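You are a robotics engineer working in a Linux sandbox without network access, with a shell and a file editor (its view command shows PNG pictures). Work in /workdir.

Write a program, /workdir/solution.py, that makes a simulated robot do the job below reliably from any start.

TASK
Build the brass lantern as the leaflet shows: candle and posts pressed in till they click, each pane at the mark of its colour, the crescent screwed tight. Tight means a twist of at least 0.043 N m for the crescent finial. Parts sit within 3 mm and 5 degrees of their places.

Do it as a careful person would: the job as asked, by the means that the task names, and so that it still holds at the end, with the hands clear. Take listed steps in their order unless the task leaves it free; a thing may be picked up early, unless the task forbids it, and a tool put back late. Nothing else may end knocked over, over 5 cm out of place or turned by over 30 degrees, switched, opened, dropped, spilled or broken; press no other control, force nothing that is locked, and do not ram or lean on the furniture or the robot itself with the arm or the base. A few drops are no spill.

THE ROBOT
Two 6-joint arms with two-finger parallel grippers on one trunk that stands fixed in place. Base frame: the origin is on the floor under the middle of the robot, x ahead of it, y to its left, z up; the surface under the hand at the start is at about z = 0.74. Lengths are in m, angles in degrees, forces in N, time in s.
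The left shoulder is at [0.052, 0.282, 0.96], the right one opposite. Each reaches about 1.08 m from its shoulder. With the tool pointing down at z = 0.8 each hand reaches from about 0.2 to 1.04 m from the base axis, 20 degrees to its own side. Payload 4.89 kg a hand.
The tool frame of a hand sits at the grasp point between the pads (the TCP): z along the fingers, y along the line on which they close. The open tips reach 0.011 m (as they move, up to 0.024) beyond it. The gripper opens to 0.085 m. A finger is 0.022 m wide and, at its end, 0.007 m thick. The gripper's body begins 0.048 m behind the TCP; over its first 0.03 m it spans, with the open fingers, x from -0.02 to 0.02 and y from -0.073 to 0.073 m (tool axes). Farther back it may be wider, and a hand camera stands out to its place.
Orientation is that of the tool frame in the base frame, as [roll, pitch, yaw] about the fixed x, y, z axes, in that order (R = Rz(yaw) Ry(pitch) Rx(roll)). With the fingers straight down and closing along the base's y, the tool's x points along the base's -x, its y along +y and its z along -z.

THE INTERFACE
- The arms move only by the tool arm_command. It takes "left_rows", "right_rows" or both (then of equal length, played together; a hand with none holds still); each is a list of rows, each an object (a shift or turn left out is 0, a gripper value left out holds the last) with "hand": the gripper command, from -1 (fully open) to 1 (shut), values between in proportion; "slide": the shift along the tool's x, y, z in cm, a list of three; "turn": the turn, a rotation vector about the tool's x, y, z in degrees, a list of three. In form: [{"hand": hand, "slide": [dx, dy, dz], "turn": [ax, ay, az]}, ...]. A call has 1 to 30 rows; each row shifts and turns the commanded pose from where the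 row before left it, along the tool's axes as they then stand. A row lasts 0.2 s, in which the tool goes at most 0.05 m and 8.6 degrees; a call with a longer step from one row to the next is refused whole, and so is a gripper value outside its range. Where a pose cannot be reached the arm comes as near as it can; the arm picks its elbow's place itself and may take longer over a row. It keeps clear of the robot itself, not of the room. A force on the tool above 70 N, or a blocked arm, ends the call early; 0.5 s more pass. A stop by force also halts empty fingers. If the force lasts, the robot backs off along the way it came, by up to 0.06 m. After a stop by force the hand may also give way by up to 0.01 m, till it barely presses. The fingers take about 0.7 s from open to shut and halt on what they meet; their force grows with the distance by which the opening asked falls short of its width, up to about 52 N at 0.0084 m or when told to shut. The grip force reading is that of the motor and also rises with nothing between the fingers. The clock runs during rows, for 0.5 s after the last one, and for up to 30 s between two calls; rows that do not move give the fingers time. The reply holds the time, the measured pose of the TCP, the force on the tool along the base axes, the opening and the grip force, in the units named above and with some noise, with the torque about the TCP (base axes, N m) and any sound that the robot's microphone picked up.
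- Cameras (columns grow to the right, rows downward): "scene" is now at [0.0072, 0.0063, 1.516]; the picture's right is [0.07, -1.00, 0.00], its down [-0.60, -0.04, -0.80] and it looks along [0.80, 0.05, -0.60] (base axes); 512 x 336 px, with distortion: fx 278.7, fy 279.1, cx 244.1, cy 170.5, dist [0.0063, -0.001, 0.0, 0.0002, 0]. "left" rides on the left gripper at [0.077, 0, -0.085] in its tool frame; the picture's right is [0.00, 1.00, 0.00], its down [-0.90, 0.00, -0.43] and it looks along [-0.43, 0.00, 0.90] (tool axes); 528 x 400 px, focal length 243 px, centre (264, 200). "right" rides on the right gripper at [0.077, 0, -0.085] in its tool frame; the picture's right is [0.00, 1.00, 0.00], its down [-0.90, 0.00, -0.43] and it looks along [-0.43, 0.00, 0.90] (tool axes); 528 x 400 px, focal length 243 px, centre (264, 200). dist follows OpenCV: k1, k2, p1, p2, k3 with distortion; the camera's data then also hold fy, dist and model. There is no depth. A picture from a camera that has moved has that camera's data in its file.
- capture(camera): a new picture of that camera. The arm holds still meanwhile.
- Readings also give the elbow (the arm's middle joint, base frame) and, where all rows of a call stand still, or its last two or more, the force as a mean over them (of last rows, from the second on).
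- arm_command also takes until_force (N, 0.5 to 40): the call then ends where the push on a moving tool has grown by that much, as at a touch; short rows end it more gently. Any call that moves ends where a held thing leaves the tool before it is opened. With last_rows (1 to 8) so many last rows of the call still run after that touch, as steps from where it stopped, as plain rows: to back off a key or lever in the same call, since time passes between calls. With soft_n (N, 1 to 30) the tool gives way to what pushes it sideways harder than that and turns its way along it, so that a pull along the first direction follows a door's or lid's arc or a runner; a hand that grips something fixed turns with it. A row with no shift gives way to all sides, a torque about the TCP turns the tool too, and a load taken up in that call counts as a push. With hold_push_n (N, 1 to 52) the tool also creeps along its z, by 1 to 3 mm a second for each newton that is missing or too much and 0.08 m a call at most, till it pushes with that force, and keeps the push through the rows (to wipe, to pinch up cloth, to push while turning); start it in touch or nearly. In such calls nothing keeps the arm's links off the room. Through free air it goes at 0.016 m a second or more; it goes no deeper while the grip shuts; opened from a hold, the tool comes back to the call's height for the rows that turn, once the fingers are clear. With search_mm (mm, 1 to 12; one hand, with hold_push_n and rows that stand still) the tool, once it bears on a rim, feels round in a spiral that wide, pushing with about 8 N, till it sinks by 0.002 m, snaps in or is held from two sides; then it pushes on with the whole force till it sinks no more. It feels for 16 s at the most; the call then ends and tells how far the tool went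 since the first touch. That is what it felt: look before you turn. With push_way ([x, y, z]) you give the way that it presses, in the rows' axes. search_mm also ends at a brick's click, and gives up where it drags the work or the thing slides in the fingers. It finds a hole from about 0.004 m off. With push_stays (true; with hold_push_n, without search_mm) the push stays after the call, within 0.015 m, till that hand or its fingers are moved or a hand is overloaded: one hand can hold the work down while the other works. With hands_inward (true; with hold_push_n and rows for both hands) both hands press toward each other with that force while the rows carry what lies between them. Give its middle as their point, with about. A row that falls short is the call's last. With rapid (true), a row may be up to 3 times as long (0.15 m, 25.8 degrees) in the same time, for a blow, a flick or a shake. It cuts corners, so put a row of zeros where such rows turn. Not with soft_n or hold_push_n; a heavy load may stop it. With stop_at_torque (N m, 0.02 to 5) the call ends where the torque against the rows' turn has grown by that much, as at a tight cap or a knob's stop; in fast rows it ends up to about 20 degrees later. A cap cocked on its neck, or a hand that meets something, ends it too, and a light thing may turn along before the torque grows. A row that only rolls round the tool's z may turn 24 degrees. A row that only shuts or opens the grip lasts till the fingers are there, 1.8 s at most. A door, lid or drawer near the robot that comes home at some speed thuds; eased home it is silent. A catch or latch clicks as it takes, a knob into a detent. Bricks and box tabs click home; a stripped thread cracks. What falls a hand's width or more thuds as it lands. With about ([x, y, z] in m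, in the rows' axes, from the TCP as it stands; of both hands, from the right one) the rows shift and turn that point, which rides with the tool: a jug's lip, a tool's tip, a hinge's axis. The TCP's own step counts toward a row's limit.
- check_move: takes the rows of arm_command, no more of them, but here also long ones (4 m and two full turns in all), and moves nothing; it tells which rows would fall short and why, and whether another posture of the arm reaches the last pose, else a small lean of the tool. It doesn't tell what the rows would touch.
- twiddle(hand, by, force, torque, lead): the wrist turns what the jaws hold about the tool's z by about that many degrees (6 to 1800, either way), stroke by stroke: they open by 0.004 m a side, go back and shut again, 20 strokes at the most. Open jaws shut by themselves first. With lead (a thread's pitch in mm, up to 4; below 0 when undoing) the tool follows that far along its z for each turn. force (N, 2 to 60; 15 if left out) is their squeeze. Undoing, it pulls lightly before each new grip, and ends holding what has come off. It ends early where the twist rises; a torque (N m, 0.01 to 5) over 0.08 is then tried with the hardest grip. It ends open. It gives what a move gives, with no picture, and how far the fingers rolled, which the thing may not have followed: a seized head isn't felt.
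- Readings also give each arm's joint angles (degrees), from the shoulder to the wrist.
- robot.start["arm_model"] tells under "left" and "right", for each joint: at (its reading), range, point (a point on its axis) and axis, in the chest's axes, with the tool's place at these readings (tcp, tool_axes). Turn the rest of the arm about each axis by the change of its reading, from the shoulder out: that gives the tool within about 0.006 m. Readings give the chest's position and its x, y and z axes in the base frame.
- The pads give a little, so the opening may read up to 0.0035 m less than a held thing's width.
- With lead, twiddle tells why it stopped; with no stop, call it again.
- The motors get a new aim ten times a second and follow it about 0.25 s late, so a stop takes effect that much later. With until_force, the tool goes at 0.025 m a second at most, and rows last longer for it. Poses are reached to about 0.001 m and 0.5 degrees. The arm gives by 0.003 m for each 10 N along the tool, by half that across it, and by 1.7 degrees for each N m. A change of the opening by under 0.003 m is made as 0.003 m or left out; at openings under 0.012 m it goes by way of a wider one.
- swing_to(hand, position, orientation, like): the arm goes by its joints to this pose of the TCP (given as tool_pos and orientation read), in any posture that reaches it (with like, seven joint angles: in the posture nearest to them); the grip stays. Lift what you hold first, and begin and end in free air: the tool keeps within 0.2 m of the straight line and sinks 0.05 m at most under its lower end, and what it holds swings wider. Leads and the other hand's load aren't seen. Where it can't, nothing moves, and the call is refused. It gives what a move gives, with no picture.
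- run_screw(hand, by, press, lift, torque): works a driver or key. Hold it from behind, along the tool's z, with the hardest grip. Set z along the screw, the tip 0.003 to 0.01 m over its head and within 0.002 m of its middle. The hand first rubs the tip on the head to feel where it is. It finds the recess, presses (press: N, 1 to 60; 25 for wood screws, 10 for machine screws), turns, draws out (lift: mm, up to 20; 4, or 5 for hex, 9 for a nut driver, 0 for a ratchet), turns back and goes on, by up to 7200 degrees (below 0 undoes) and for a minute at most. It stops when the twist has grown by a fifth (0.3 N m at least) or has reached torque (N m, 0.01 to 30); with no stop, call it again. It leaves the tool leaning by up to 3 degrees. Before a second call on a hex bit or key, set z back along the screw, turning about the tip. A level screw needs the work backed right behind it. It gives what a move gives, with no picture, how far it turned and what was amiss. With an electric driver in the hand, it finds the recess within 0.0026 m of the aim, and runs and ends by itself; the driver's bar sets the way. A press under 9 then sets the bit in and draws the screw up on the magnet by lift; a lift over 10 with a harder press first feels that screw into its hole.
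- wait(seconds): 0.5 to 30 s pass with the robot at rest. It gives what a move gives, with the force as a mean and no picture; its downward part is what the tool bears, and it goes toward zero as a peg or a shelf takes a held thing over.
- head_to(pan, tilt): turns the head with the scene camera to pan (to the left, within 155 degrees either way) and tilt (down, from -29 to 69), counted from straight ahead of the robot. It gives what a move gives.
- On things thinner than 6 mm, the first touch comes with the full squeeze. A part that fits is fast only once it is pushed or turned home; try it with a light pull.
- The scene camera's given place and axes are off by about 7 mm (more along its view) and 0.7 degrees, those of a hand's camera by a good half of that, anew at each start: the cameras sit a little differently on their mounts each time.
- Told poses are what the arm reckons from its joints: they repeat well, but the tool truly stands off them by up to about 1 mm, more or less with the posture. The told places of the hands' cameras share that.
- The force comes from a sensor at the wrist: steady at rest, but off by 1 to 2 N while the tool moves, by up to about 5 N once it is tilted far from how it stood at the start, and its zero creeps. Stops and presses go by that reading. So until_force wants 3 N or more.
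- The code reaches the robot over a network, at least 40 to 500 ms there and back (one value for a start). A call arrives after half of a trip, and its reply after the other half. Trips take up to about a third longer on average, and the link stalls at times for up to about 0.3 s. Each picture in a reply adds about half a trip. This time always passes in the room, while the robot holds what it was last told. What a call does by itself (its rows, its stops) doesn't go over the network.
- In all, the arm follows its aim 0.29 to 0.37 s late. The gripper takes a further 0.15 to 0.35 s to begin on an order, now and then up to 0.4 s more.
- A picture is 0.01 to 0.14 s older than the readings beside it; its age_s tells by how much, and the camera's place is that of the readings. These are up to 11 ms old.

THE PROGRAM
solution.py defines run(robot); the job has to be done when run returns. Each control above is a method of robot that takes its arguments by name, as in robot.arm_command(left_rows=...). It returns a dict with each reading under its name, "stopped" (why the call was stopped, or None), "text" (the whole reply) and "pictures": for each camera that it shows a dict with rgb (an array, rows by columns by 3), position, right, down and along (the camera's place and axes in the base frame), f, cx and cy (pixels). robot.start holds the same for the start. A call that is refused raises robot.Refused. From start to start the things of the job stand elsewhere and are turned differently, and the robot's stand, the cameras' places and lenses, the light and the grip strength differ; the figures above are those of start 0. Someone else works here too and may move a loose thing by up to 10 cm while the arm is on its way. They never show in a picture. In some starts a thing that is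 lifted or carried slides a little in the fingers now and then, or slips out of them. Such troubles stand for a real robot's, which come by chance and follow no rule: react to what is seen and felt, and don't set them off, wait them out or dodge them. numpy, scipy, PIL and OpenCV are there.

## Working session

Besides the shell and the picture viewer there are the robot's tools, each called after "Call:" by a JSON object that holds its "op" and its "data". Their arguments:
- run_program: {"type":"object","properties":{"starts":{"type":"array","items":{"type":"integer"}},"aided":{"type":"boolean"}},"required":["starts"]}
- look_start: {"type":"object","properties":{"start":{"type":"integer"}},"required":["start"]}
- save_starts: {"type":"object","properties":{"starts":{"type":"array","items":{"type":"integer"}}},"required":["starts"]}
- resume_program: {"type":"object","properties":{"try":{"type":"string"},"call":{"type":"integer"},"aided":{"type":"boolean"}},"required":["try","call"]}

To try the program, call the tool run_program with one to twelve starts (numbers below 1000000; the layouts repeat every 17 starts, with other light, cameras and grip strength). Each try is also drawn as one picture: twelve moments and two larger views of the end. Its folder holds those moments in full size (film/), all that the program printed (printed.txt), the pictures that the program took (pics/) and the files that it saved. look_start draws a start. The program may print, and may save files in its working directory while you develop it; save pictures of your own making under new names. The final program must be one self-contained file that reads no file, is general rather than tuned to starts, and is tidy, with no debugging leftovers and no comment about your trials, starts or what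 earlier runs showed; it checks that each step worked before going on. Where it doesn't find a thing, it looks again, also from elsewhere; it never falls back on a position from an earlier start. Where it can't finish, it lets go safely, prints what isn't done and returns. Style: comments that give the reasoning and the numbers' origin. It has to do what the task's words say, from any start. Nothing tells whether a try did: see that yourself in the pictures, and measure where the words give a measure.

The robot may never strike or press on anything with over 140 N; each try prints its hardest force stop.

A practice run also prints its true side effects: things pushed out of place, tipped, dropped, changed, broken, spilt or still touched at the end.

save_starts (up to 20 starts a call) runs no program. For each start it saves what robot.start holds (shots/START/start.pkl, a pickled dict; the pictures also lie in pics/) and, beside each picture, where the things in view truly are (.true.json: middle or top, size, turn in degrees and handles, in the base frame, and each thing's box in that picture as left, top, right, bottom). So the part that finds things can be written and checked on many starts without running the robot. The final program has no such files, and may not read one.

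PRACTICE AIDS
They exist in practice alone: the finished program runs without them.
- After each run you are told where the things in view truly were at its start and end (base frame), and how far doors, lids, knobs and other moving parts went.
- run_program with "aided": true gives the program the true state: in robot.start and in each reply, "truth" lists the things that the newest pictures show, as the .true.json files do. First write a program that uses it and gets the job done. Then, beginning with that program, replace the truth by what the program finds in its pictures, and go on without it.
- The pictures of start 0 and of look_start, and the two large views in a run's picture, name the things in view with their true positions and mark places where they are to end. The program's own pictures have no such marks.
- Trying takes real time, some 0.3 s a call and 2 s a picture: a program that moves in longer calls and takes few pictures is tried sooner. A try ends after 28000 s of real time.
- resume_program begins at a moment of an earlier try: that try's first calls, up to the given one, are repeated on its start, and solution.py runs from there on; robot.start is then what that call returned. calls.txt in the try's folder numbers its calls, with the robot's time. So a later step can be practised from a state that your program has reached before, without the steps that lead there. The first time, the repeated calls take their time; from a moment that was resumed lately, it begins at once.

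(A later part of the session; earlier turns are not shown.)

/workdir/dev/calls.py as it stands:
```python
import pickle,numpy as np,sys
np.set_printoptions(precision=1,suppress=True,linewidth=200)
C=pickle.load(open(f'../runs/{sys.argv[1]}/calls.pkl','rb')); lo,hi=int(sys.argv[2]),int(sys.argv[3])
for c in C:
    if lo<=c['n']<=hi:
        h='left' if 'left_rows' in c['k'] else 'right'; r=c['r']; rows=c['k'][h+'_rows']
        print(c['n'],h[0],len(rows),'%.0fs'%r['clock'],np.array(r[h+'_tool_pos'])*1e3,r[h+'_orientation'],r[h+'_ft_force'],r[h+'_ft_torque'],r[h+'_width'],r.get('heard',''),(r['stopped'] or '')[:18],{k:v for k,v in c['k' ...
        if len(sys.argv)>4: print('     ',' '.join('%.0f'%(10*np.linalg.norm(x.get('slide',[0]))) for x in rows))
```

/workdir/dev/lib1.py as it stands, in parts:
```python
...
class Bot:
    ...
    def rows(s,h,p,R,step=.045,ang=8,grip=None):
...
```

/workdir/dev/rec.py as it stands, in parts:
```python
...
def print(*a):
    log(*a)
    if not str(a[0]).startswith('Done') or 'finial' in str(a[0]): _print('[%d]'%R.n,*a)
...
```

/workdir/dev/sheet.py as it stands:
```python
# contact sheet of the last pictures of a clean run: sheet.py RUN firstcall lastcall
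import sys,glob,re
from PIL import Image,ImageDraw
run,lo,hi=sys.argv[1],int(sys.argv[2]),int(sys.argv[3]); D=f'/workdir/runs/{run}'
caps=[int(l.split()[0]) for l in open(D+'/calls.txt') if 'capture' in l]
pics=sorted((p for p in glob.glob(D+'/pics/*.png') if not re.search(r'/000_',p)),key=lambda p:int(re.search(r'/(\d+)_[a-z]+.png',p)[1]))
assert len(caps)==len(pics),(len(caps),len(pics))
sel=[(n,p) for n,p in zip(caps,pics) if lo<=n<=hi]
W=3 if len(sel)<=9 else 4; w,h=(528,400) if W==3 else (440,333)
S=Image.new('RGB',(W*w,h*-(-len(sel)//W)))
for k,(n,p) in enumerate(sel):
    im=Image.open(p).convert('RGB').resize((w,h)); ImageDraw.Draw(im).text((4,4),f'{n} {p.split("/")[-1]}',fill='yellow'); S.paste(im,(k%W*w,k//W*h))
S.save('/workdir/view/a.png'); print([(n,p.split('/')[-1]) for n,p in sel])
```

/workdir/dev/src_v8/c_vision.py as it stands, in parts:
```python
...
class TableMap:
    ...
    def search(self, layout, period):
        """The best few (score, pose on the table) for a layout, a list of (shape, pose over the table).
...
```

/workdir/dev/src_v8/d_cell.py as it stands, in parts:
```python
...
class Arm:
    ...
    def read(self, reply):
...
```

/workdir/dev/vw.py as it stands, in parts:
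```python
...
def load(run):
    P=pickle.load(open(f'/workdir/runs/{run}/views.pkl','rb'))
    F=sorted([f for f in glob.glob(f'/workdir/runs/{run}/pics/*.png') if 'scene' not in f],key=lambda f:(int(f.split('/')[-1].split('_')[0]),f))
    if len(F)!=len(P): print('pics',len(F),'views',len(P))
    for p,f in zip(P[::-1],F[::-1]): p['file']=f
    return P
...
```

View /workdir/view/a.png

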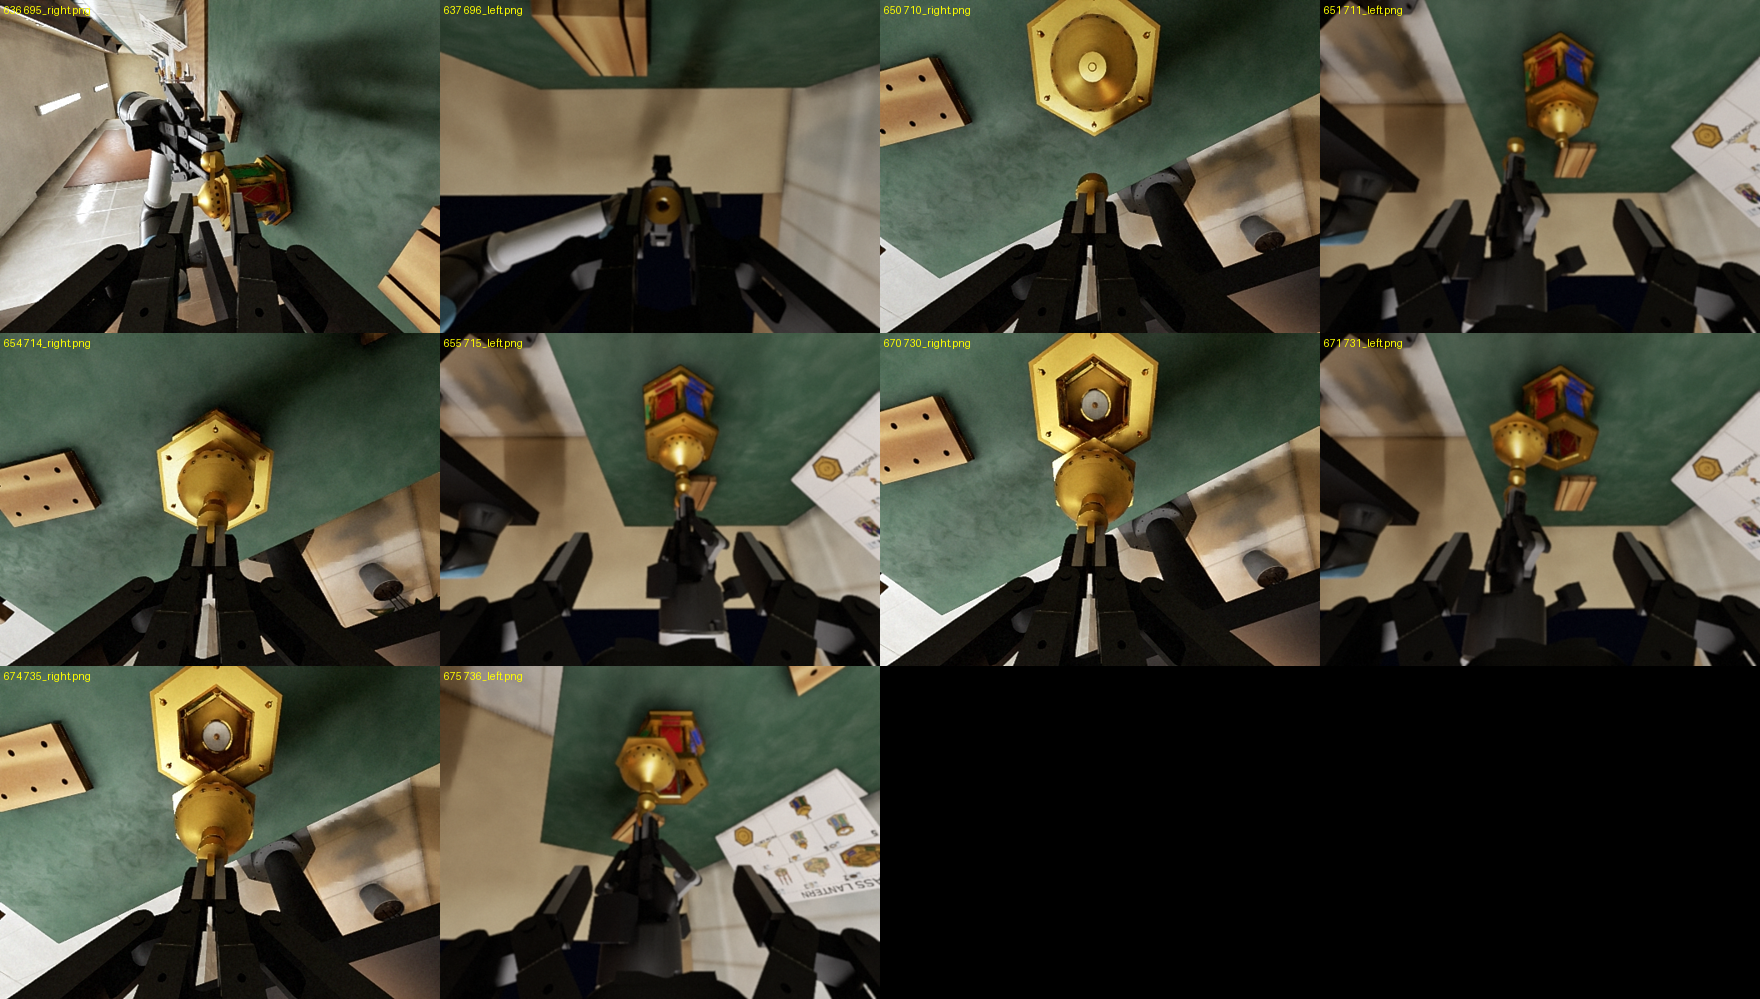

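```bash
cd /workdir && for d in runs/02[3789]_*; do f=$d/log.txt; [ -f $f ] || continue; awk '/Done: dome/{s=1} s&&/ press /{print}' $f | sed "s|^|${d:5} |" | sed 's/np.True_/T/; s/np.False_/F/' | cut -c1-150; done; grep -h "pick dome" runs/029_*/log.txt | sed 's/\[\[.*\]\]//' | cut -c1-120
```

```text
023_start35 [620 1166s]  press (T, False) start [ 0.9 -0. ] (0.4 -0.5 0.4|1 -0 4) (0.4 -0.5 0.4|1 -0 1)
023_start38 [598 990s]  press (False, False) start [ 0.8 -0.3] (-0.6 -0.3 3.2|-0 -0 4) (-0.9 -0.4 3.0|-1 -0 6) (-0.5 -0.3 3.1|-2 0 8) (-1.0 -0.4 2.9|-
023_start38 [625 1038s]  press (False, False) start [-0.3 -0.3] (0.0 -0.2 2.8|-1 -1 2) (-0.2 -0.4 2.7|-2 -0 4) (-0.4 0.1 2.6|-2 -1 6) (-0.5 -0.1 2.5|-
023_start38 [638 1057s]  press (False, False) start [0.4 0.6] (-0.9 -0.8 2.6|-1 -1 4) (-0.9 -0.8 2.6|-1 -1 4) (-1.0 -1.0 2.5|-2 -1 6) (-1.3 -0.8 2.3|-
023_start38 [649 1073s]  press (False, False) start [0.2 0. ] (-0.4 0.1 2.8|0 0 2) (-0.6 0.2 2.6|-1 1 4) (-0.8 0.2 2.5|-1 1 6) (-0.8 -0.1 2.5|-1 0 8) 
023_start38 [662 1091s]  press (T, False) start [-0.2  0.3] (-0.4 -0.4 2.7|-1 1 4) (-0.4 -0.4 2.6|-1 0 4) (-0.5 -0.4 2.5|-2 1 6) (-0.5 -0.4 2.4|-2 1 8
023_start39 [615 1112s]  press (T, False) start [ 0.5 -0.1] (-0.1 1.0 1.4|0 0 2) (-0.1 1.0 1.4|0 0 3)
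023_start40 [620 1199s]  press (T, False) start [ 1.1 -0.4] (-0.5 1.2 -0.1|-0 1 3) (-0.5 1.2 -0.1|-0 0 1)
023_start41 [876 1607s]  press (T, False) start [-0.1 -0.3] (0.3 1.1 -1.1|1 -1 3) (0.3 1.1 -1.2|0 -1 3)
023_start42 [593 1041s]  press (T, False) start [ 0.3 -0.5] (-0.1 0.0 0.7|1 -0 2) (-0.1 0.0 0.6|1 -0 3)
023_start43 [670 1317s]  press (T, False) start [0. 1.] (0.1 -0.3 0.5|-0 -1 4) (-0.0 -0.2 0.6|0 -0 1)
023_start47 [615 1084s]  press (T, False) start [ 0.  -0.1] (0.1 -0.2 1.4|-0 -0 -1) (0.1 -0.1 1.3|0 -0 0) (-0.0 -0.0 1.3|-0 0 3) (-0.0 -0.0 1.2|-0 1 3
023_start49 [771 1359s]  press (T, False) start [-0.2 -0.2] (-0.0 0.2 1.3|-1 0 3) (-0.3 -0.3 1.1|-1 1 3)
023_start50 [599 1172s]  press (T, False) start [ 0.1 -0.9] (0.0 -0.6 0.4|-0 -0 2) (0.0 -0.6 0.4|-0 -1 3)
027_start101 [577 1126s]  press (T, False) start [ 0.1 -0. ] (0.6 0.1 0.6|0 0 2)
027_start88 [612 1311s]  press (T, False) start [0.3 0.5] (0.3 0.5 -0.4|0 -0 3)
027_start89 [612 1130s]  press (T, False) start [-0.2  0.2] (0.0 -0.0 0.5|1 0 3) (0.0 -0.0 0.5|0 0 3)
027_start91 [596 1207s]  press (T, False) start [0.8 0.3] (-0.6 -0.5 0.5|1 -0 4) (-0.6 -0.5 0.5|1 -0 4)
027_start92 [628 1268s]  press (T, False) start [ 0.2 -0.3] (-0.3 -0.2 -1.3|-1 1 4) (-0.3 -0.2 -1.3|-0 0 3)
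027_start93 [596 1201s]  press (T, False) start [1.1 0.5] (-0.1 0.7 0.7|1 -1 3) (-0.2 0.7 0.6|1 -0 3)
027_start94 [599 1122s]  press (T, False) start [-0.4 -0.2] (0.5 -0.7 -0.5|0 -1 5) (0.5 -0.7 -0.5|0 -0 4)
027_start95 [587 1233s]  press (T, False) start [0.2 0.1] (0.5 0.1 -0.0|1 -1 4) (0.5 0.1 -0.0|1 -1 4)
027_start96 [657 1285s]  press (T, False) start [-0.1 -0.2] (0.1 -0.3 -0.4|1 -1 5) (0.1 -0.3 -0.5|1 -1 5)
027_start97 [632 1234s]  press (T, False) start [0.4 0.1] (-0.4 -0.4 -0.7|0 0 1)
028_start100 [672 1302s]  press (T, False) start [0.  0.4] (0.3 -0.3 0.6|0 -0 4) (0.3 -0.4 0.6|1 -1 4)
028_start102 [628 1309s]  press (T, False) start [-0.  -0.3] (0.2 0.6 0.4|1 -0 3) (0.2 0.6 0.4|1 -0 3)
028_start103 [613 1140s]  press (T, False) start [-0.  -0.1] (0.7 -0.5 -0.4|1 0 3)
028_start104 [654 1348s]  press (T, False) start [0.  0.2] (0.1 0.4 -0.1|1 -1 3)
028_start105 [618 1184s]  press (T, False) start [-0.2  0.1] (0.7 -0.1 1.1|-1 -1 5) (0.7 -0.0 1.2|-1 -1 5)
028_start107 [610 1244s]  press (T, False) start [-0.7 -0.4] (-0.0 -0.4 0.6|0 -1 2)
028_start109 [618 1177s]  press (T, False) start [ 0.  -0.5] (0.2 -0.2 -1.3|-1 1 4) (0.3 -0.2 -1.3|-0 1 4)
028_start121 [675 1284s]  press (T, False) start [ 0.5 -0.3] (0.6 0.1 -0.4|-1 1 3)
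028_start87 [656 1358s] ODD {'the left forearm leant on something, up to 32 N': '', 'hardest press of base, trunk or arm so far': '32 N'}
028_start87 [657 1361s] ODD {'the left forearm leant on something, up to 32 N': '', 'hardest press of base, trunk or arm so far': '32 N'}
028_start87 [658 1364s] ODD {'hardest press of base, trunk or arm so far': '32 N'}
028_start87 [659 1368s] ODD {'hardest press of base, trunk or arm so far': '32 N'}
028_start87 [662 1370s] ODD {'hardest press of base, trunk or arm so far': '32 N'}
028_start87 [663 1372s] ODD {'hardest press of base, trunk or arm so far': '32 N'}
028_start87 [664 1374s] ODD {'hardest press of base, trunk or arm so far': '32 N'}
028_start87 [665 1376s] ODD {'hardest press of base, trunk or arm so far': '32 N'}
028_start87 [666 1379s] ODD {'hardest press of base, trunk or arm so far': '32 N'}
028_start87 [667 1380s] ODD {'hardest press of base, trunk or arm so far': '32 N'}
028_start87 [668 1382s] ODD {'hardest press of base, trunk or arm so far': '32 N'}
028_start87 [669 1394s] ODD {'hardest press of base, trunk or arm so far': '32 N'}
028_start87 [670 1401s] ODD {'hardest press of base, trunk or arm so far': '32 N'}
028_start87 [671 1404s] ODD {'hardest press of base, trunk or arm so far': '32 N'}
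028_start87 [672 1406s] ODD {'hardest press of base, trunk or arm so far': '32 N'}
028_start87 [675 1413s] ODD {'hardest press of base, trunk or arm so far': '32 N'}
028_start87 [676 1417s] ODD {'hardest press of base, trunk or arm so far': '32 N'}
028_start87 [679 1419s] ODD {'hardest press of base, trunk or arm so far': '32 N'}
028_start87 [680 1420s] ODD {'hardest press of base, trunk or arm so far': '32 N'}
028_start87 [681 1422s] ODD {'hardest press of base, trunk or arm so far': '32 N'}
028_start87 [682 1423s] ODD {'hardest press of base, trunk or arm so far': '32 N'}
028_start87 [683 1426s] ODD {'hardest press of base, trunk or arm so far': '32 N'}
028_start87 [684 1428s] ODD {'hardest press of base, trunk or arm so far': '32 N'}
028_start87 [685 1429s] ODD {'hardest press of base, trunk or arm so far': '32 N'}
028_start87 [685 1429s]  press (T, False) start [-0.3  0. ] (0.2 -0.2 -0.7|0 -0 2)
028_start87 [686 1436s] ODD {'hardest press of base, trunk or arm so far': '32 N'}
028_start87 [687 1439s] ODD {'hardest press of base, trunk or arm so far': '32 N'}
028_start87 [688 1441s] ODD {'hardest press of base, trunk or arm so far': '32 N'}
028_start87 [689 1444s] ODD {'hardest press of base, trunk or arm so far': '32 N'}
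028_start87 [690 1445s] ODD {'hardest press of base, trunk or arm so far': '32 N'}
028_start87 [691 1447s] ODD {'hardest press of base, trunk or arm so far': '32 N'}
028_start87 [692 1451s] ODD {'hardest press of base, trunk or arm so far': '32 N'}
028_start87 [693 1453s] ODD {'hardest press of base, trunk or arm so far': '32 N'}
028_start87 [694 1456s] ODD {'hardest press of base, trunk or arm so far': '32 N'}
028_start87 [695 1457s] ODD {'hardest press of base, trunk or arm so far': '32 N'}
028_start87 [696 1459s] ODD {'hardest press of base, trunk or arm so far': '32 N'}
028_start87 [697 1463s] ODD {'hardest press of base, trunk or arm so far': '32 N'}
028_start87 [698 1465s] ODD {'hardest press of base, trunk or arm so far': '32 N'}
028_start87 [699 1467s] ODD {'hardest press of base, trunk or arm so far': '32 N'}
028_start87 [700 1468s] ODD {'hardest press of base, trunk or arm so far': '32 N'}
028_start87 [701 1470s] ODD {'hardest press of base, trunk or arm so far': '32 N'}
028_start87 [702 1476s] ODD {'hardest press of base, trunk or arm so far': '32 N'}
028_start87 [703 1477s] ODD {'hardest press of base, trunk or arm so far': '32 N'}
028_start87 [704 1480s] ODD {'hardest press of base, trunk or arm so far': '32 N'}
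028_start87 [705 1481s] ODD {'hardest press of base, trunk or arm so far': '32 N'}
028_start87 [706 1483s] ODD {'hardest press of base, trunk or arm so far': '32 N'}
028_start87 [707 1487s] ODD {'hardest press of base, trunk or arm so far': '32 N'}
028_start87 [708 1489s] ODD {'hardest press of base, trunk or arm so far': '32 N'}
028_start87 [709 1492s] ODD {'hardest press of base, trunk or arm so far': '32 N'}
028_start87 [710 1493s] ODD {'hardest press of base, trunk or arm so far': '32 N'}
028_start87 [711 1495s] ODD {'hardest press of base, trunk or arm so far': '32 N'}
028_start87 [712 1500s] ODD {'hardest press of base, trunk or arm so far': '32 N'}
028_start87 [713 1501s] ODD {'hardest press of base, trunk or arm so far': '32 N'}
028_start87 [714 1504s] ODD {'hardest press of base, trunk or arm so far': '32 N'}
028_start87 [715 1505s] ODD {'hardest press of base, trunk or arm so far': '32 N'}
028_start87 [716 1507s] ODD {'hardest press of base, trunk or arm so far': '32 N'}
028_start87 [717 1511s] ODD {'hardest press of base, trunk or arm so far': '32 N'}
028_start87 [718 1513s] ODD {'hardest press of base, trunk or arm so far': '32 N'}
028_start87 [719 1516s] ODD {'hardest press of base, trunk or arm so far': '32 N'}
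028_start87 [720 1517s] ODD {'hardest press of base, trunk or arm so far': '32 N'}
028_start87 [721 1519s] ODD {'hardest press of base, trunk or arm so far': '32 N'}
028_start87 [722 1523s] ODD {'hardest press of base, trunk or arm so far': '32 N'}
028_start87 [723 1525s] ODD {'hardest press of base, trunk or arm so far': '32 N'}
028_start87 [724 1528s] ODD {'hardest press of base, trunk or arm so far': '32 N'}
028_start87 [725 1529s] ODD {'hardest press of base, trunk or arm so far': '32 N'}
028_start87 [726 1530s] ODD {'hardest press of base, trunk or arm so far': '32 N'}
028_start87 [727 1535s] ODD {'hardest press of base, trunk or arm so far': '32 N'}
028_start87 [728 1537s] ODD {'hardest press of base, trunk or arm so far': '32 N'}
028_start87 [729 1539s] ODD {'hardest press of base, trunk or arm so far': '32 N'}
028_start87 [730 1540s] ODD {'hardest press of base, trunk or arm so far': '32 N'}
028_start87 [731 1542s] ODD {'hardest press of base, trunk or arm so far': '32 N'}
028_start87 [732 1547s] ODD {'hardest press of base, trunk or arm so far': '32 N'}
028_start87 [733 1549s] ODD {'hardest press of base, trunk or arm so far': '32 N'}
028_start87 [734 1551s] ODD {'hardest press of base, trunk or arm so far': '32 N'}
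028_start87 [735 1552s] ODD {'hardest press of base, trunk or arm so far': '32 N'}
028_start87 [736 1554s] ODD {'hardest press of base, trunk or arm so far': '32 N'}
028_start87 [737 1560s] ODD {'hardest press of base, trunk or arm so far': '32 N'}
028_start87 [738 1561s] ODD {'hardest press of base, trunk or arm so far': '32 N'}
028_start87 [739 1564s] ODD {'hardest press of base, trunk or arm so far': '32 N'}
028_start87 [740 1565s] ODD {'hardest press of base, trunk or arm so far': '32 N'}
028_start87 [741 1567s] ODD {'hardest press of base, trunk or arm so far': '32 N'}
028_start87 [742 1570s] ODD {'hardest press of base, trunk or arm so far': '32 N'}
028_start87 [743 1572s] ODD {'hardest press of base, trunk or arm so far': '32 N'}
028_start87 [744 1573s] ODD {'hardest press of base, trunk or arm so far': '32 N'}
028_start87 [745 1575s] ODD {'hardest press of base, trunk or arm so far': '32 N'}
028_start87 [746 1577s] ODD {'hardest press of base, trunk or arm so far': '32 N'}
028_start87 [747 1578s] ODD {'hardest press of base, trunk or arm so far': '32 N'}
028_start87 [748 1580s] ODD {'hardest press of base, trunk or arm so far': '32 N'}
028_start87 [749 1582s] ODD {'hardest press of base, trunk or arm so far': '32 N'}
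028_start87 [750 1583s] ODD {'hardest press of base, trunk or arm so far': '32 N'}
028_start87 [751 1586s] ODD {'hardest press of base, trunk or arm so far': '32 N'}
028_start87 [752 1588s] ODD {'hardest press of base, trunk or arm so far': '32 N'}
028_start87 [753 1590s] ODD {'hardest press of base, trunk or arm so far': '32 N'}
028_start87 [756 1594s] ODD {'hardest press of base, trunk or arm so far': '32 N'}
028_start87 [757 1598s] ODD {'hardest press of base, trunk or arm so far': '32 N'}
028_start90 [608 1127s]  press (T, False) start [-0.1 -0.3] (-0.6 0.4 0.3|1 -1 5) (-0.6 0.4 0.3|0 -1 4)
028_start98 [661 1365s]  press (T, False) start [ 0.1 -0.3] (0.1 0.2 0.2|0 -1 4) (0.1 0.2 0.2|-0 -2 4)
028_start99 [650 1284s]  press (T, False) start [0.3 0.2] (-0.4 0.3 -0.2|0 -1 4)
029_start119 [591 1087s]  press (T, False) start [-0.6  0.4] (-0.0 0.5 0.3|1 0 4) (0.2 0.4 0.2|1 0 5)
029_start122 [580 1267s]  press (T, False) start [-0.3  0.3] (-0.4 0.0 0.2|0 -1 3)
029_start124 [589 1147s]  press (T, False) start [-0.  -0.8] (0.2 0.2 -0.3|1 -2 3)
029_start125 [616 1210s]  press (T, False) start [0.8 0.2] (-1.1 -0.1 -0.3|-1 1 4) (-1.0 -0.1 -0.3|-1 1 4)
029_start126 [614 1361s]  press (T, False) start [ 0.9 -0.6] (-1.2 0.9 -1.5|0 0 4) (-1.1 0.9 -1.5|0 0 1)
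029_start127 [592 1119s]  press (T, False) start [-0.3 -0.6] (-0.4 -0.3 0.9|-0 1 4) (-0.3 -0.4 0.9|-1 1 3)
029_start131 [597 1164s]  press (T, False) start [-0.5 -0.3] (-0.0 0.6 0.1|0 1 4) (-0.0 0.6 0.1|0 1 4)
029_start133 [699 1379s]  press (T, False) start [-0.4 -1. ] (0.6 0.3 0.5|0 -0 1)
029_start134 [667 1310s]  press (T, False) start [0.7 0.2] (0.1 -0.5 -0.5|-1 -0 3)
029_start135 [693 1370s]  press (T, False) start [0.3 0.8] (-0.5 -0.3 -0.4|1 -0 4) (-0.5 -0.3 -0.4|1 -0 4)
029_start138 [663 1334s]  press (T, False) start [0.6 0. ] (0.2 -0.4 -0.2|0 -0 4) (0.2 -0.4 -0.2|1 -0 4)
029_start155 [653 1262s]  press (T, False) start [-0.9 -0. ] (0.3 0.0 -0.4|-1 0 3)
[531 960s] pick dome right tilt 24 w 20.8 [] F [ 0.8  0.  -2.2]
[522 1111s] pick dome right tilt 36 w 20.4 [] F [ 0.2 -1.  -1.6]
[528 1018s] pick dome right tilt 0 w 20.8 [] F [-0.3 -0.2 -1.5]
[555 1070s] pick dome right tilt 12 w 20.9 [] F [-0.7  0.1 -1.3]
[34 74s] pick dome right tilt 0 w 20.8 [] F [ 0.3 -0.6 -1.9]
[556 1215s] pick dome right tilt 0 w 20.8 [] F [ 0.3 -0.4 -1.9]
[533 982s] pick dome right tilt 12 w 20.7 [] F [ 0.1 -0.8 -2.3]
[536 1030s] pick dome right tilt 24 w 20.8 [] F [ 0.5  0.8 -2. ]
[637 1241s] pick dome right tilt 12 w 20.6 [] F [ 0.   0.6 -0.5]
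[606 1177s] pick dome right tilt 1 w 20.9 [] F [ 0.3  0.2 -1.9]
[636 1244s] pick dome left tilt 24 w 20.7 [] F [ 0.2 -1.  -0.4]
[606 1207s] pick dome left tilt 36 w 20.9 [] F [ 0.4  0.2 -2.3]
[597 1135s] pick dome left tilt 36 w 20.4 [] F [ 0.1  0.2 -3.2]
```

```bash
cd /workdir && grep -n capture runs/030_start211/calls.txt | awk -F'[: ]' '$2>560{printf "%s ", $2}'; echo; python dev/sheet.py 030_start211 600 660
```

```text
571 572 575 592 594 596 598 600 602 604 606 609 618 619 629 630 633 634 654 656 658 660 668 670 673 682 684 686 695 697 699 708 710 712 721 723 725 734 736 738 747 749 751 760 762 764 773 775 777 786 788 790 799 801 803 
[(600, '657_right.png'), (602, '660_right.png'), (604, '662_right.png'), (606, '664_right.png'), (609, '667_right.png'), (618, '676_left.png'), (619, '677_right.png'), (629, '688_left.png'), (630, '689_right.png'), (633, '692_left.png'), (634, '693_right.png'), (654, '713_right.png'), (656, '715_right.png'), (658, '717_right.png'), (660, '719_right.png')]
```

View /workdir/view/a.png

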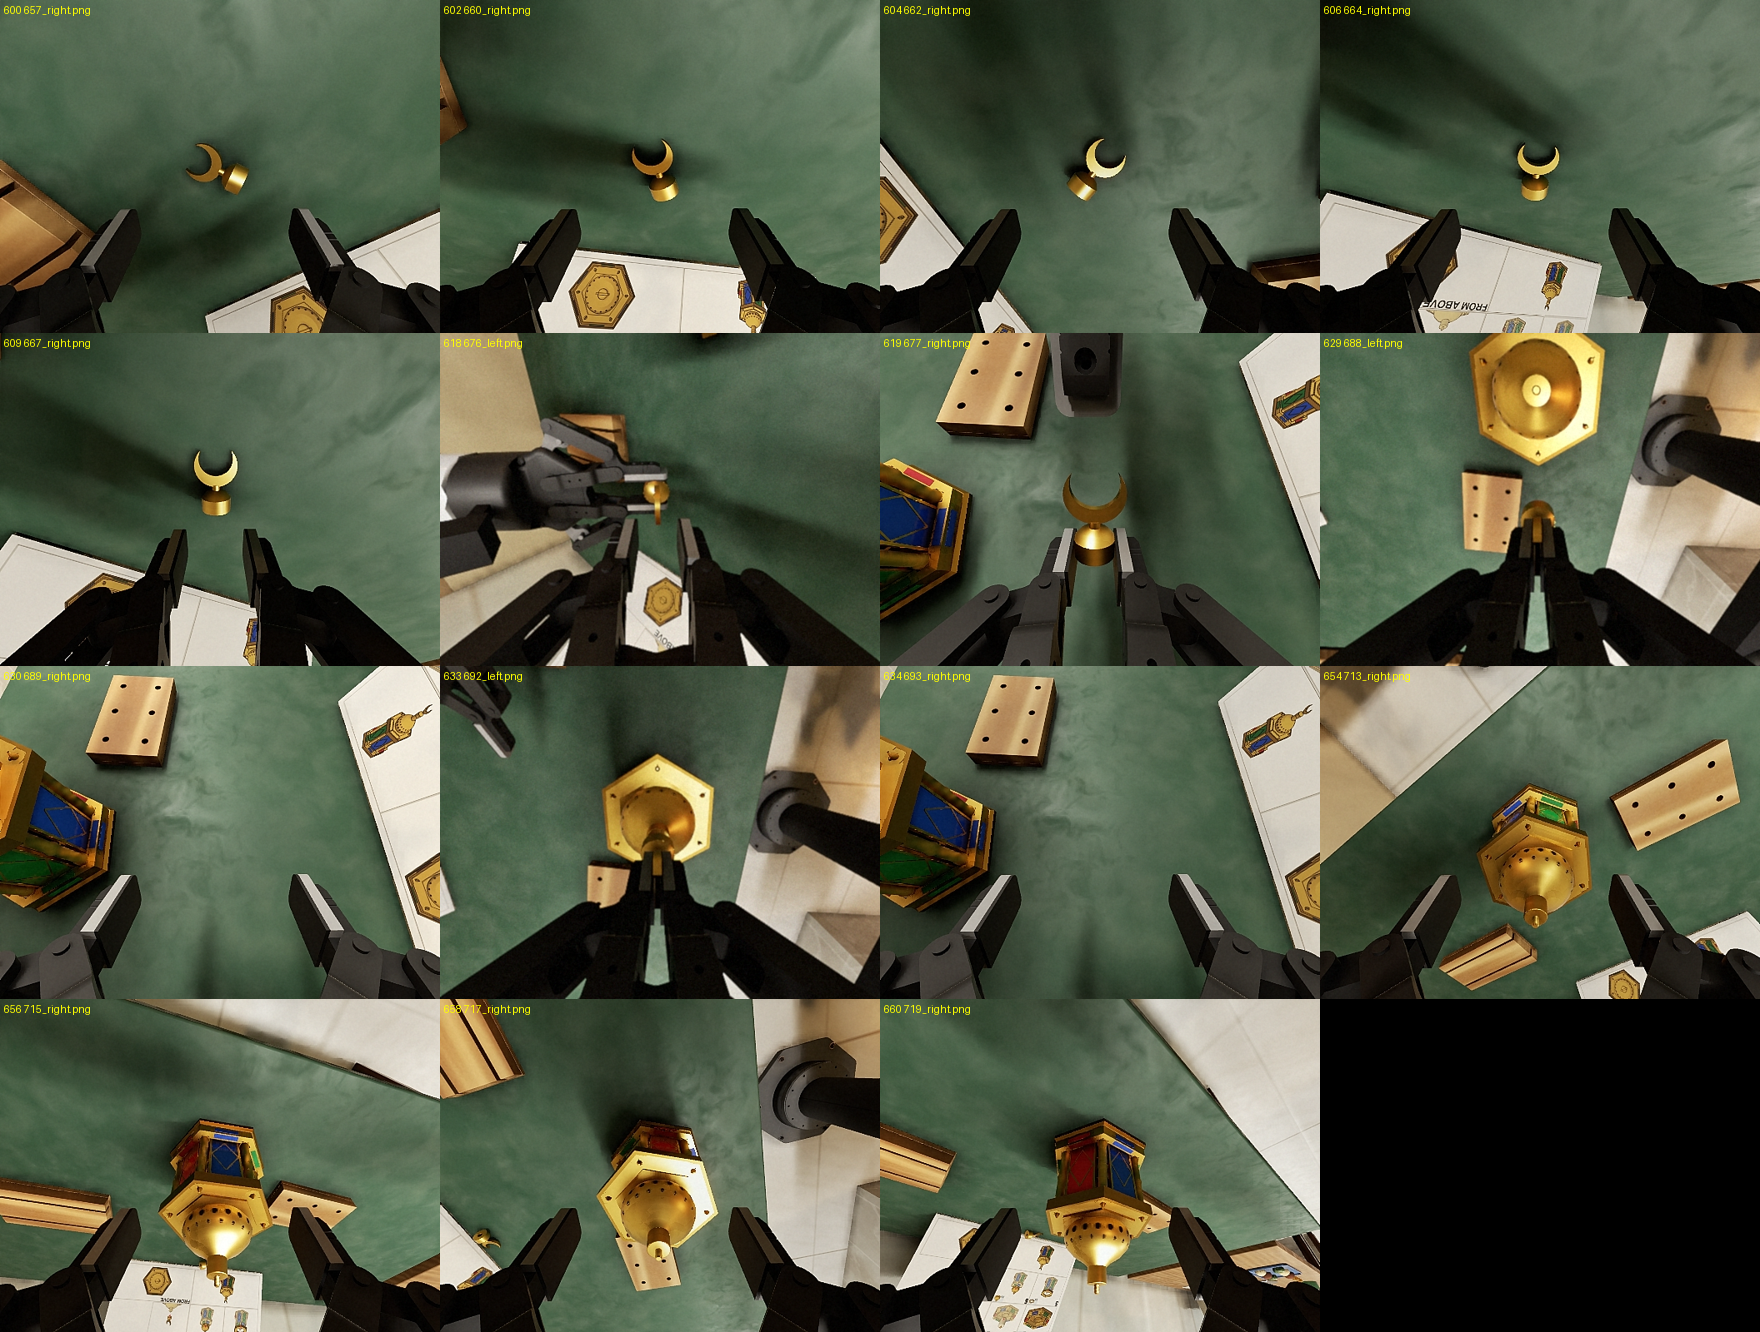

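```bash
cd /workdir && python dev/sheet.py 030_start211 668 712; sed -n '630,700p' runs/030_start211/calls.txt | tr '\n' ';' | sed 's/ s arm_command//g'; grep -h -A3 "Done: dome" runs/029_start126/log.txt | cut -c1-200;  for d in runs/02[89]_*; do awk '/Done: dome/{s=1} s&&/ measure True fine/{print}' $d/log.txt | sed "s|^|${d:5} |" | cut -c1-170; done
```

```text
[(668, '728_right.png'), (670, '730_right.png'), (673, '733_left.png'), (682, '742_right.png'), (684, '744_right.png'), (686, '746_left.png'), (695, '756_right.png'), (697, '758_right.png'), (699, '760_left.png'), (708, '769_right.png'), (710, '771_right.png'), (712, '773_left.png')]
630 1233.9 s capture;631 1240.4;632 1244.6;633 1244.9 s capture;634 1245.2 s capture;635 1246.8;636 1247.8;637 1248.8;638 1250.3;639 1253.3;640 1254.7;641 1256.3;642 1257.9;643 1259.5;644 1261.2;645 1268.0;646 1270.0;647 1271.7;648 1274.3;649 1275.5;650 1277.1;651 1282.5;652 1286.5;653 1289.0;654 1289.2 s capture;655 1291.8;656 1292.0 s capture;657 1294.8;658 1295.1 s capture;659 1297.6;660 1297.8 s capture;661 1301.7;662 1306.6;663 1309.6;664 1311.9;665 1316.9;666 1320.5;667 1322.6;668 1322.8 s capture;669 1324.8;670 1325.0 s capture;671 1329.4;672 1331.4;673 1331.6 s capture;674 1334.1;675 1336.1;676 1339.3;677 1341.6;678 1345.7;679 1350.5;680 1354.0;681 1355.8;682 1356.0 s capture;683 1358.1;684 1358.3 s capture;685 1362.7;686 1362.9 s capture;687 1365.2;688 1371.1;689 1374.1;690 1376.1;691 1380.2;692 1386.4;693 1390.8;694 1393.6;695 1393.8 s capture;696 1395.9;697 1396.1 s capture;698 1400.4;699 1400.6 s capture;700 1404.0;[576 1269s] Done: dome.
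[576 1269s] cpu 182 mem 186
[584 1287s] pick finial right tilt 26 w 22.8 [] F [ 0.3 -2.2  0.1]
[590 1303s]  measure True rough [-0.1  0.4 -0.4 -2.3  1.3 -0.2] base [ 0.  0. -0.] 142/0.76 141/0.78 140/0.74 144/0.56 139/0.78 140/0.77 139/0.78 126/0.29 137/0.79 121/0.20 [] truth None
028_start100 [664 1289s]  measure True fine [-0.5  0.   0.2 -0.   0.1 -0. ] base [ 0.1 -0.  -0. ] 14/0.98 [('base', 438, 0.73)] truth None
028_start102 [620 1295s]  measure True fine [-0.3 -0.   0.3 -0.   0.1 -0. ] base [-0.2  0.1 -0.1] 17/0.93 [('base', 424, 0.7)] truth (array([ 0. , -0.4, -0.3]), 1)
028_start103 [607 1130s]  measure True fine [-0.3  0.1  0.3  0.   0.  -0. ] base [-0.5  0.7  0. ] 20/0.98 [('base', 418, 0.73)] truth None
028_start104 [650 1340s]  measure True fine [-0.1 -0.   0.3 -0.   0.  -0. ] base [-0.4 -0.2  0.1] 16/0.96 [('base', 495, 0.7)] truth None
028_start105 [610 1172s]  measure True fine [-0.1  0.   0.2 -0.   0.1 -0. ] base [ 0.1  0.2 -0. ] 18/0.80 [('base', 418, 0.75)] truth (array([-0.1,  1. , -1.6]), 1)
028_start107 [603 1232s]  measure True fine [-0.5  0.   0.3 -0.   0.  -0. ] base [-0.  0.  0.] 18/0.90 [('base', 404, 0.77)] truth None
028_start109 [610 1164s]  measure True fine [ 0.  0. -0. -0.  0. -0.] base [-0.1  0.4 -0.3] 1/0.93 [('base', 417, 0.66)] truth None
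028_start121 [668 1274s]  measure True fine [-0.5 -0.   0.2 -0.   0.1 -0. ] base [0.1 0.5 0. ] 17/0.84 [('base', 456, 0.77)] truth None
028_start87 [678 1417s]  measure True fine [-0.3  0.   0.1 -0.   0.  -0. ] base [0.2 0.5 0.1] 24/0.65 [('base', 468, 0.67)] truth None
028_start90 [600 1115s]  measure True fine [-0.7  0.   0.2 -0.   0.1 -0. ] base [ 0.5 -0.4  0. ] 17/0.81 [('base', 426, 0.75)] truth None
028_start98 [653 1351s]  measure True fine [-0.2 -0.   0.3 -0.   0.  -0. ] base [ 0.5 -0.   0.1] 17/0.96 [('base', 414, 0.77)] truth (array([ 0.4,  0.3, -0.7]), 1)
028_start99 [643 1272s]  measure True fine [-0.3 -0.   0.2 -0.   0.  -0. ] base [ 0.4 -0.   0.3] 17/0.65 [('base', 423, 0.68)] truth (array([ 0.1,  0.1, -0.3]), 0)
029_start119 [583 1074s]  measure True fine [-0.1 -0.   0.3 -0.   0.1 -0. ] base [ 0.2  0.  -0. ] 22/0.75 [('base', 417, 0.79)] truth None
029_start122 [573 1255s]  measure True fine [ 0.4 -0.   0.2 -0.   0.  -0. ] base [0.4 0.4 0.3] 19/0.81 [('base', 418, 0.73)] truth None
029_start124 [582 1136s]  measure True fine [-0.4  0.   0.2 -0.   0.  -0. ] base [-0.   0.5  0.1] 22/0.75 [('base', 423, 0.75)] truth (array([ 0.7,  0.6, -0.4]), 1)
029_start125 [608 1198s]  measure True fine [-0.2 -0.   0.3 -0.   0.  -0. ] base [-0.3  0.3  0.1] 15/0.68 [('base', 467, 0.78)] truth None
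029_start126 [606 1346s]  measure True fine [ 0. -0. -0.  0. -0. -0.] base [0.9 1.  0.1] 0/0.00 [('base', 431, 0.58)] truth None
029_start127 [584 1107s]  measure True fine [-0.3 -0.   0.2 -0.   0.  -0. ] base [0.  0.2 0.1] 18/0.91 [('base', 433, 0.72)] truth None
029_start131 [589 1152s]  measure True fine [-0.5 -0.   0.3 -0.   0.1 -0. ] base [-0.   0.  -0.1] 17/0.86 [('base', 425, 0.62)] truth (array([-0.5, -0.1, -1.2]), 0)
029_start133 [692 1368s]  measure True fine [-0.5 -0.   0.2 -0.   0.1 -0. ] base [ 0.1  0.5 -0.2] 21/0.85 [('base', 405, 0.75)] truth (array([-0.3,  0.6, -0.9]), 2)
029_start134 [660 1299s]  measure True fine [-0.3  0.   0.2 -0.   0.  -0. ] base [-0.1 -0.3 -0.2] 18/0.70 [('base', 406, 0.61)] truth None
029_start135 [685 1358s]  measure True fine [0.  0.  0.1 0.  0.  0. ] base [-0.4 -1.3  0.3] 19/0.47 [('base', 411, 0.66)] truth (array([ 0.3, -0.3, -0.5]), 1)
029_start138 [655 1320s]  measure True fine [ 0.   0.   0.3 -0.   0.  -0. ] base [0.4 0.5 0.1] 18/0.88 [('base', 488, 0.7)] truth (array([-0.1, -1.4, -0.6]), 0)
029_start155 [646 1251s]  measure True fine [-0.3 -0.   0.4 -0.   0.  -0. ] base [ 0.1  0.4 -0.2] 15/0.95 [('base', 462, 0.77)] truth None
```

View /workdir/view/a.png

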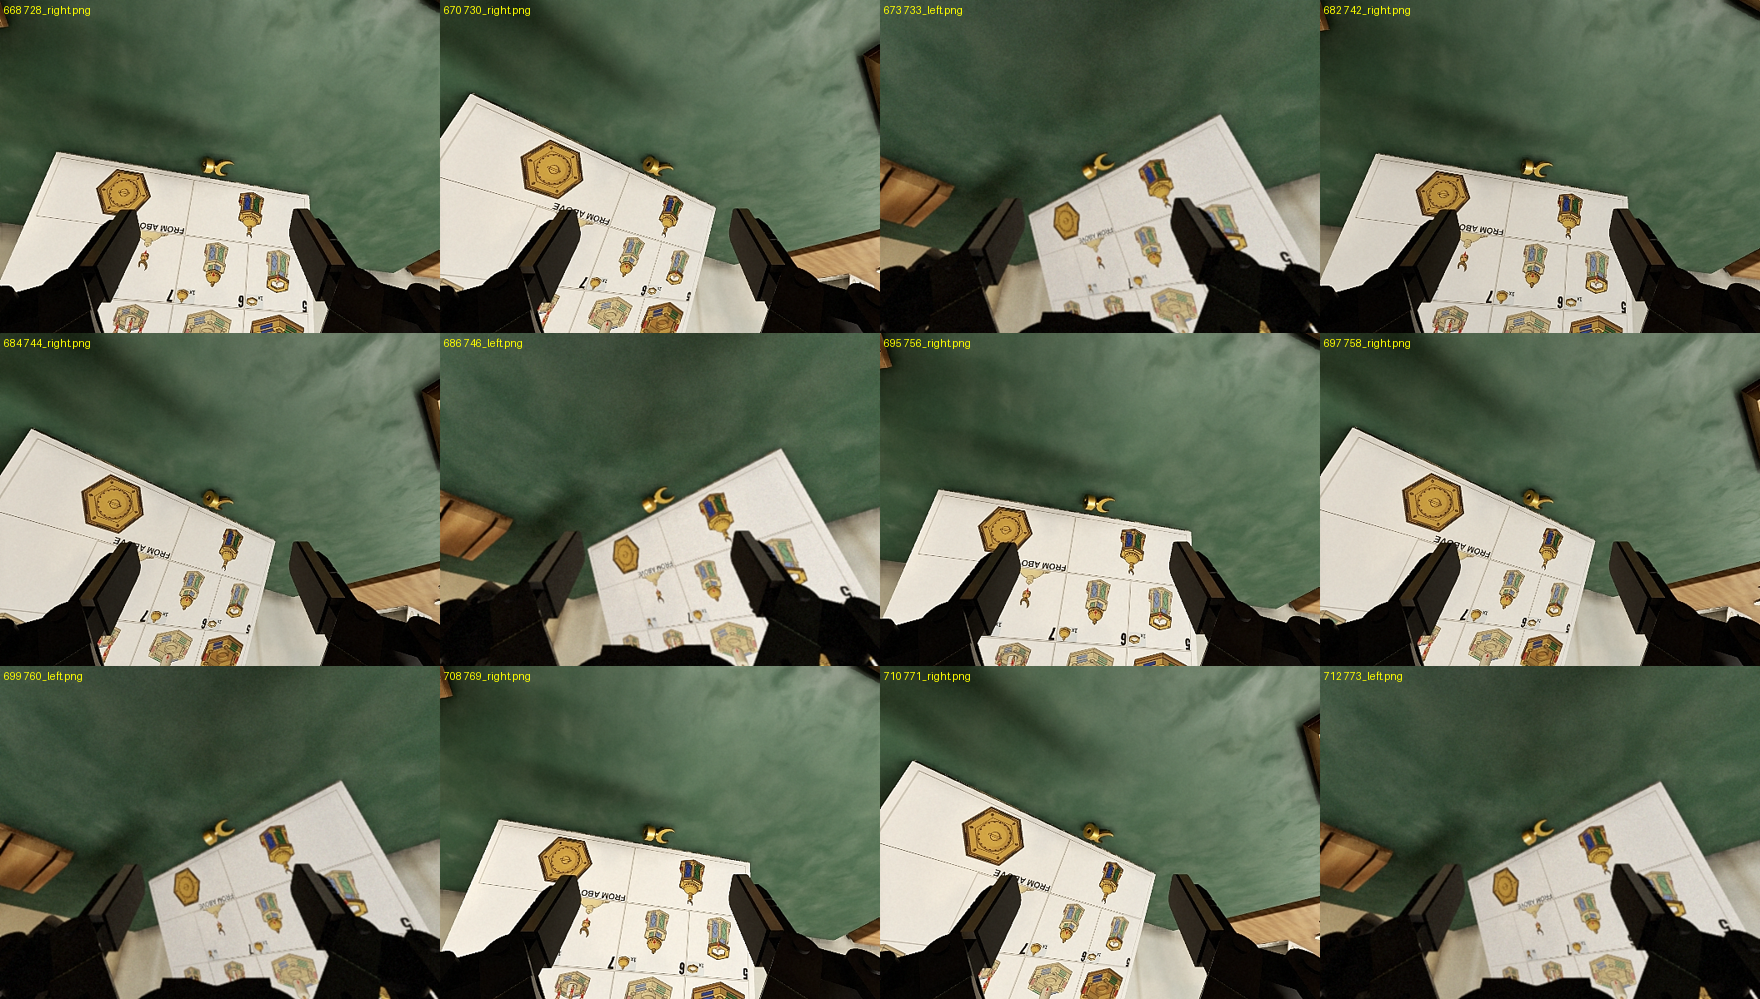

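```bash
cd /workdir/dev && cat > wt.py <<'EOF'
import pickle,numpy as np,glob,re
for d in sorted(glob.glob('../runs/02[89]_*')):
    C=pickle.load(open(d+'/calls.pkl','rb')); L=open(d+'/log.txt').read()
    nd=int(re.search(r'\[(\d+) \d+s\] Done: dome',L)[1]); nc=int(re.search(r'\[(\d+) \d+s\] Done: crown',L)[1])
    def still(lo,hi):
        out=[]
        for c in C:
            if lo<c['n']<=hi:
                h='left' if 'left_rows' in c['k'] else 'right'; rows=c['k'][h+'_rows']
                if rows==[{}]*3: out.append(('s',c['r'][h+'_ft_force'][2]))
                elif len(rows)==10 and 'hand' in rows[0]: out.append(('o',c['r'][h+'_ft_force'][2]))
        return out
    a=still(nc,nd); b=still(nd,9999)
    print(d[8:],'dome held %.1f let go %.1f -> %.1f'%(a[-3][1],a[-1][1],a[-1][1]-a[-3][1]),'| finial poised %.1f, let go after the roll %.1f -> %.1f'%(b[-3][1],b[-1][1],b[-1][1]-b[-3][1]),''.join(x[0] for x in a+b))
EOF
python wt.py; python calls.py 023_start38 650 668 | cut -c1-200
```

```text
028_start100 dome held -1.1 let go 0.7 -> 1.8 | finial poised 0.2, let go after the roll 0.7 -> 0.5 ssoosso
028_start102 dome held -2.4 let go -1.0 -> 1.4 | finial poised -1.3, let go after the roll -0.8 -> 0.5 ssoosso
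028_start103 dome held 0.2 let go 1.9 -> 1.7 | finial poised 0.9, let go after the roll -0.2 -> -1.1 ssoosso
028_start104 dome held -1.0 let go -0.1 -> 0.9 | finial poised -0.8, let go after the roll -0.2 -> 0.6 ssoosso
028_start105 dome held -0.7 let go 1.3 -> 2.0 | finial poised -0.5, let go after the roll -0.5 -> 0.0 ssoosso
028_start107 dome held -0.2 let go 1.7 -> 1.9 | finial poised 0.7, let go after the roll 0.6 -> -0.1 ssoosso
028_start109 dome held -2.0 let go 0.3 -> 2.3 | finial poised -0.3, let go after the roll 0.1 -> 0.4 ssoosso
028_start121 dome held -0.9 let go 0.0 -> 0.9 | finial poised 0.4, let go after the roll 0.9 -> 0.5 ssoosso
028_start87 dome held -1.1 let go 0.8 -> 1.9 | finial poised 0.1, let go after the roll 0.3 -> 0.2 ssoosso
028_start90 dome held -1.5 let go 0.4 -> 1.9 | finial poised 0.9, let go after the roll 1.0 -> 0.1 ssoosso
028_start98 dome held -1.5 let go 0.7 -> 2.2 | finial poised -1.0, let go after the roll -1.2 -> -0.2 ssoosso
028_start99 dome held -1.3 let go -0.7 -> 0.6 | finial poised -0.1, let go after the roll 0.6 -> 0.7 ssoosso
029_start119 dome held -1.8 let go -0.8 -> 1.0 | finial poised 0.4, let go after the roll 0.6 -> 0.2 ssoosso
029_start122 dome held -1.2 let go -0.3 -> 0.9 | finial poised -1.0, let go after the roll -0.6 -> 0.4 ssoosso
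029_start124 dome held -0.9 let go 0.4 -> 1.3 | finial poised 0.8, let go after the roll 1.1 -> 0.3 ssoosso
029_start125 dome held -1.1 let go 0.5 -> 1.6 | finial poised 1.2, let go after the roll 0.9 -> -0.3 ssoosso
029_start126 dome held -2.2 let go -0.3 -> 1.9 | finial poised -0.6, let go after the roll 0.7 -> 1.3 ssoosso
029_start127 dome held -2.2 let go -1.6 -> 0.6 | finial poised -0.2, let go after the roll -0.1 -> 0.1 ssoosso
029_start131 dome held -1.9 let go -0.3 -> 1.6 | finial poised -0.9, let go after the roll 0.0 -> 0.9 ssoosso
029_start133 dome held -0.9 let go 1.1 -> 2.0 | finial poised -0.3, let go after the roll 0.4 -> 0.7 ssoosso
029_start134 dome held -2.0 let go -0.3 -> 1.7 | finial poised -0.3, let go after the roll -0.1 -> 0.2 ssoosso
029_start135 dome held -0.3 let go 1.0 -> 1.3 | finial poised -1.1, let go after the roll -0.9 -> 0.2 ssoosso
029_start138 dome held -2.2 let go -0.9 -> 1.3 | finial poised 0.1, let go after the roll -0.3 -> -0.4 ssoosso
029_start155 dome held -2.9 let go -0.9 -> 2.0 | finial poised -0.7, let go after the roll -0.6 -> 0.1 ssoosso
650 l 2 1074s [705.1 -27.2 985.8] [179.2, -0.2, -72.3] [-1.2, 0.2, -1.9] [-0.03, -0.17, 0.01] 0.004   {}
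651 l 1 1075s [705.4 -26.2 988.6] [179.6, -0.8, -71.8] [-0.6, -0.1, -1.6] [0.02, -0.1, 0.01] 0.004   {}
652 l 1 1076s [704.6 -26.3 988.4] [179.2, -0.2, -71.8] [-0.7, -0.1, -1.5] [0.01, -0.12, 0.02] 0.004   {}
653 l 1 1076s [704.3 -25.9 987.5] [179.5, -0.8, -71.8] [-0.2, -0.2, -1.5] [0.03, -0.05, 0.02] 0.004   {}
654 l 3 1078s [704.3 -26.  987.6] [179.6, -0.8, -71.8] [-0.3, -0.1, -1.5] [0.02, -0.06, 0.02] 0.004   {}
655 l 11 1081s [704.5 -26.7 980.3] [179.4, -0.8, -71.8] [-1.3, 0.1, 0.5] [0.0, -0.16, 0.03] 0.004  stopped in row 11  {'until_force': 4}
656 l 3 1082s [704.1 -26.8 980.3] [179.5, -0.5, -71.8] [-0.1, 0.2, -0.6] [0.0, -0.25, 0.04] 0.004   {}
657 l 4 1083s [704.2 -26.8 980.3] [179.5, -0.5, -71.8] [-1.5, 0.5, 2.1] [-0.01, -0.23, 0.03] 0.004   {}
658 l 4 1085s [704.2 -26.8 980.2] [179.5, -0.6, -71.8] [-1.4, 0.2, 2.5] [-0.01, -0.24, 0.03] 0.004   {}
659 l 4 1086s [704.1 -26.8 980.1] [179.6, -0.6, -71.8] [-2.1, 0.5, 4.3] [-0.03, -0.27, 0.04] 0.004   {}
660 l 4 1088s [704.1 -26.8 980. ] [179.6, -0.7, -71.8] [-2.3, 0.8, 6.2] [-0.03, -0.27, 0.03] 0.004   {}
661 l 4 1090s [703.4 -26.9 979.4] [179.8, -0.9, -71.8] [-0.9, 1.2, 8.1] [-0.13, -0.38, 0.04] 0.004   {}
662 l 4 1091s [703.7 -27.  979.5] [179.6, -0.8, -71.8] [-1.1, 0.2, 4.7] [-0.09, -0.33, 0.02] 0.004   {}
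663 l 30 1098s [702.8 -31.  979.3] [-179.9, -1.3, 78.0] [0.0, 2.3, 1.3] [0.15, -0.24, 0.02] 0.004   {'hold_push_n': 2, 'stop_at_torque': 0.08}
664 l 7 1100s [701.3 -29.6 978.9] [-179.9, -1.0, 29.2] [1.5, 0.8, 2.2] [0.01, -0.21, 0.02] 0.004   {'hold_push_n': 2, 'stop_at_torque': 0.08}
665 l 1 1102s [701.3 -29.6 978.8] [-179.9, -1.1, 29.3] [-0.7, -0.1, 0.0] [0.01, -0.11, 0.02] 0.0448   {}
666 l 9 1105s [701.2 -29.7 978.2] [179.8, 0.9, -150.9] [-0.5, 0.2, -0.1] [-0.02, -0.09, 0.01] 0.0448   {}
667 l 1 1106s [703.4 -29.5 978.7] [179.8, -0.4, -150.5] [-0.8, -0.5, 0.1] [0.06, -0.12, 0.02] 0.0448   {}
668 l 1 1108s [703.4 -29.3 979. ] [179.8, -0.4, -150.5] [-1.2, 1.2, 1.2] [0.08, -0.11, 0.02] 0.004   {}
```

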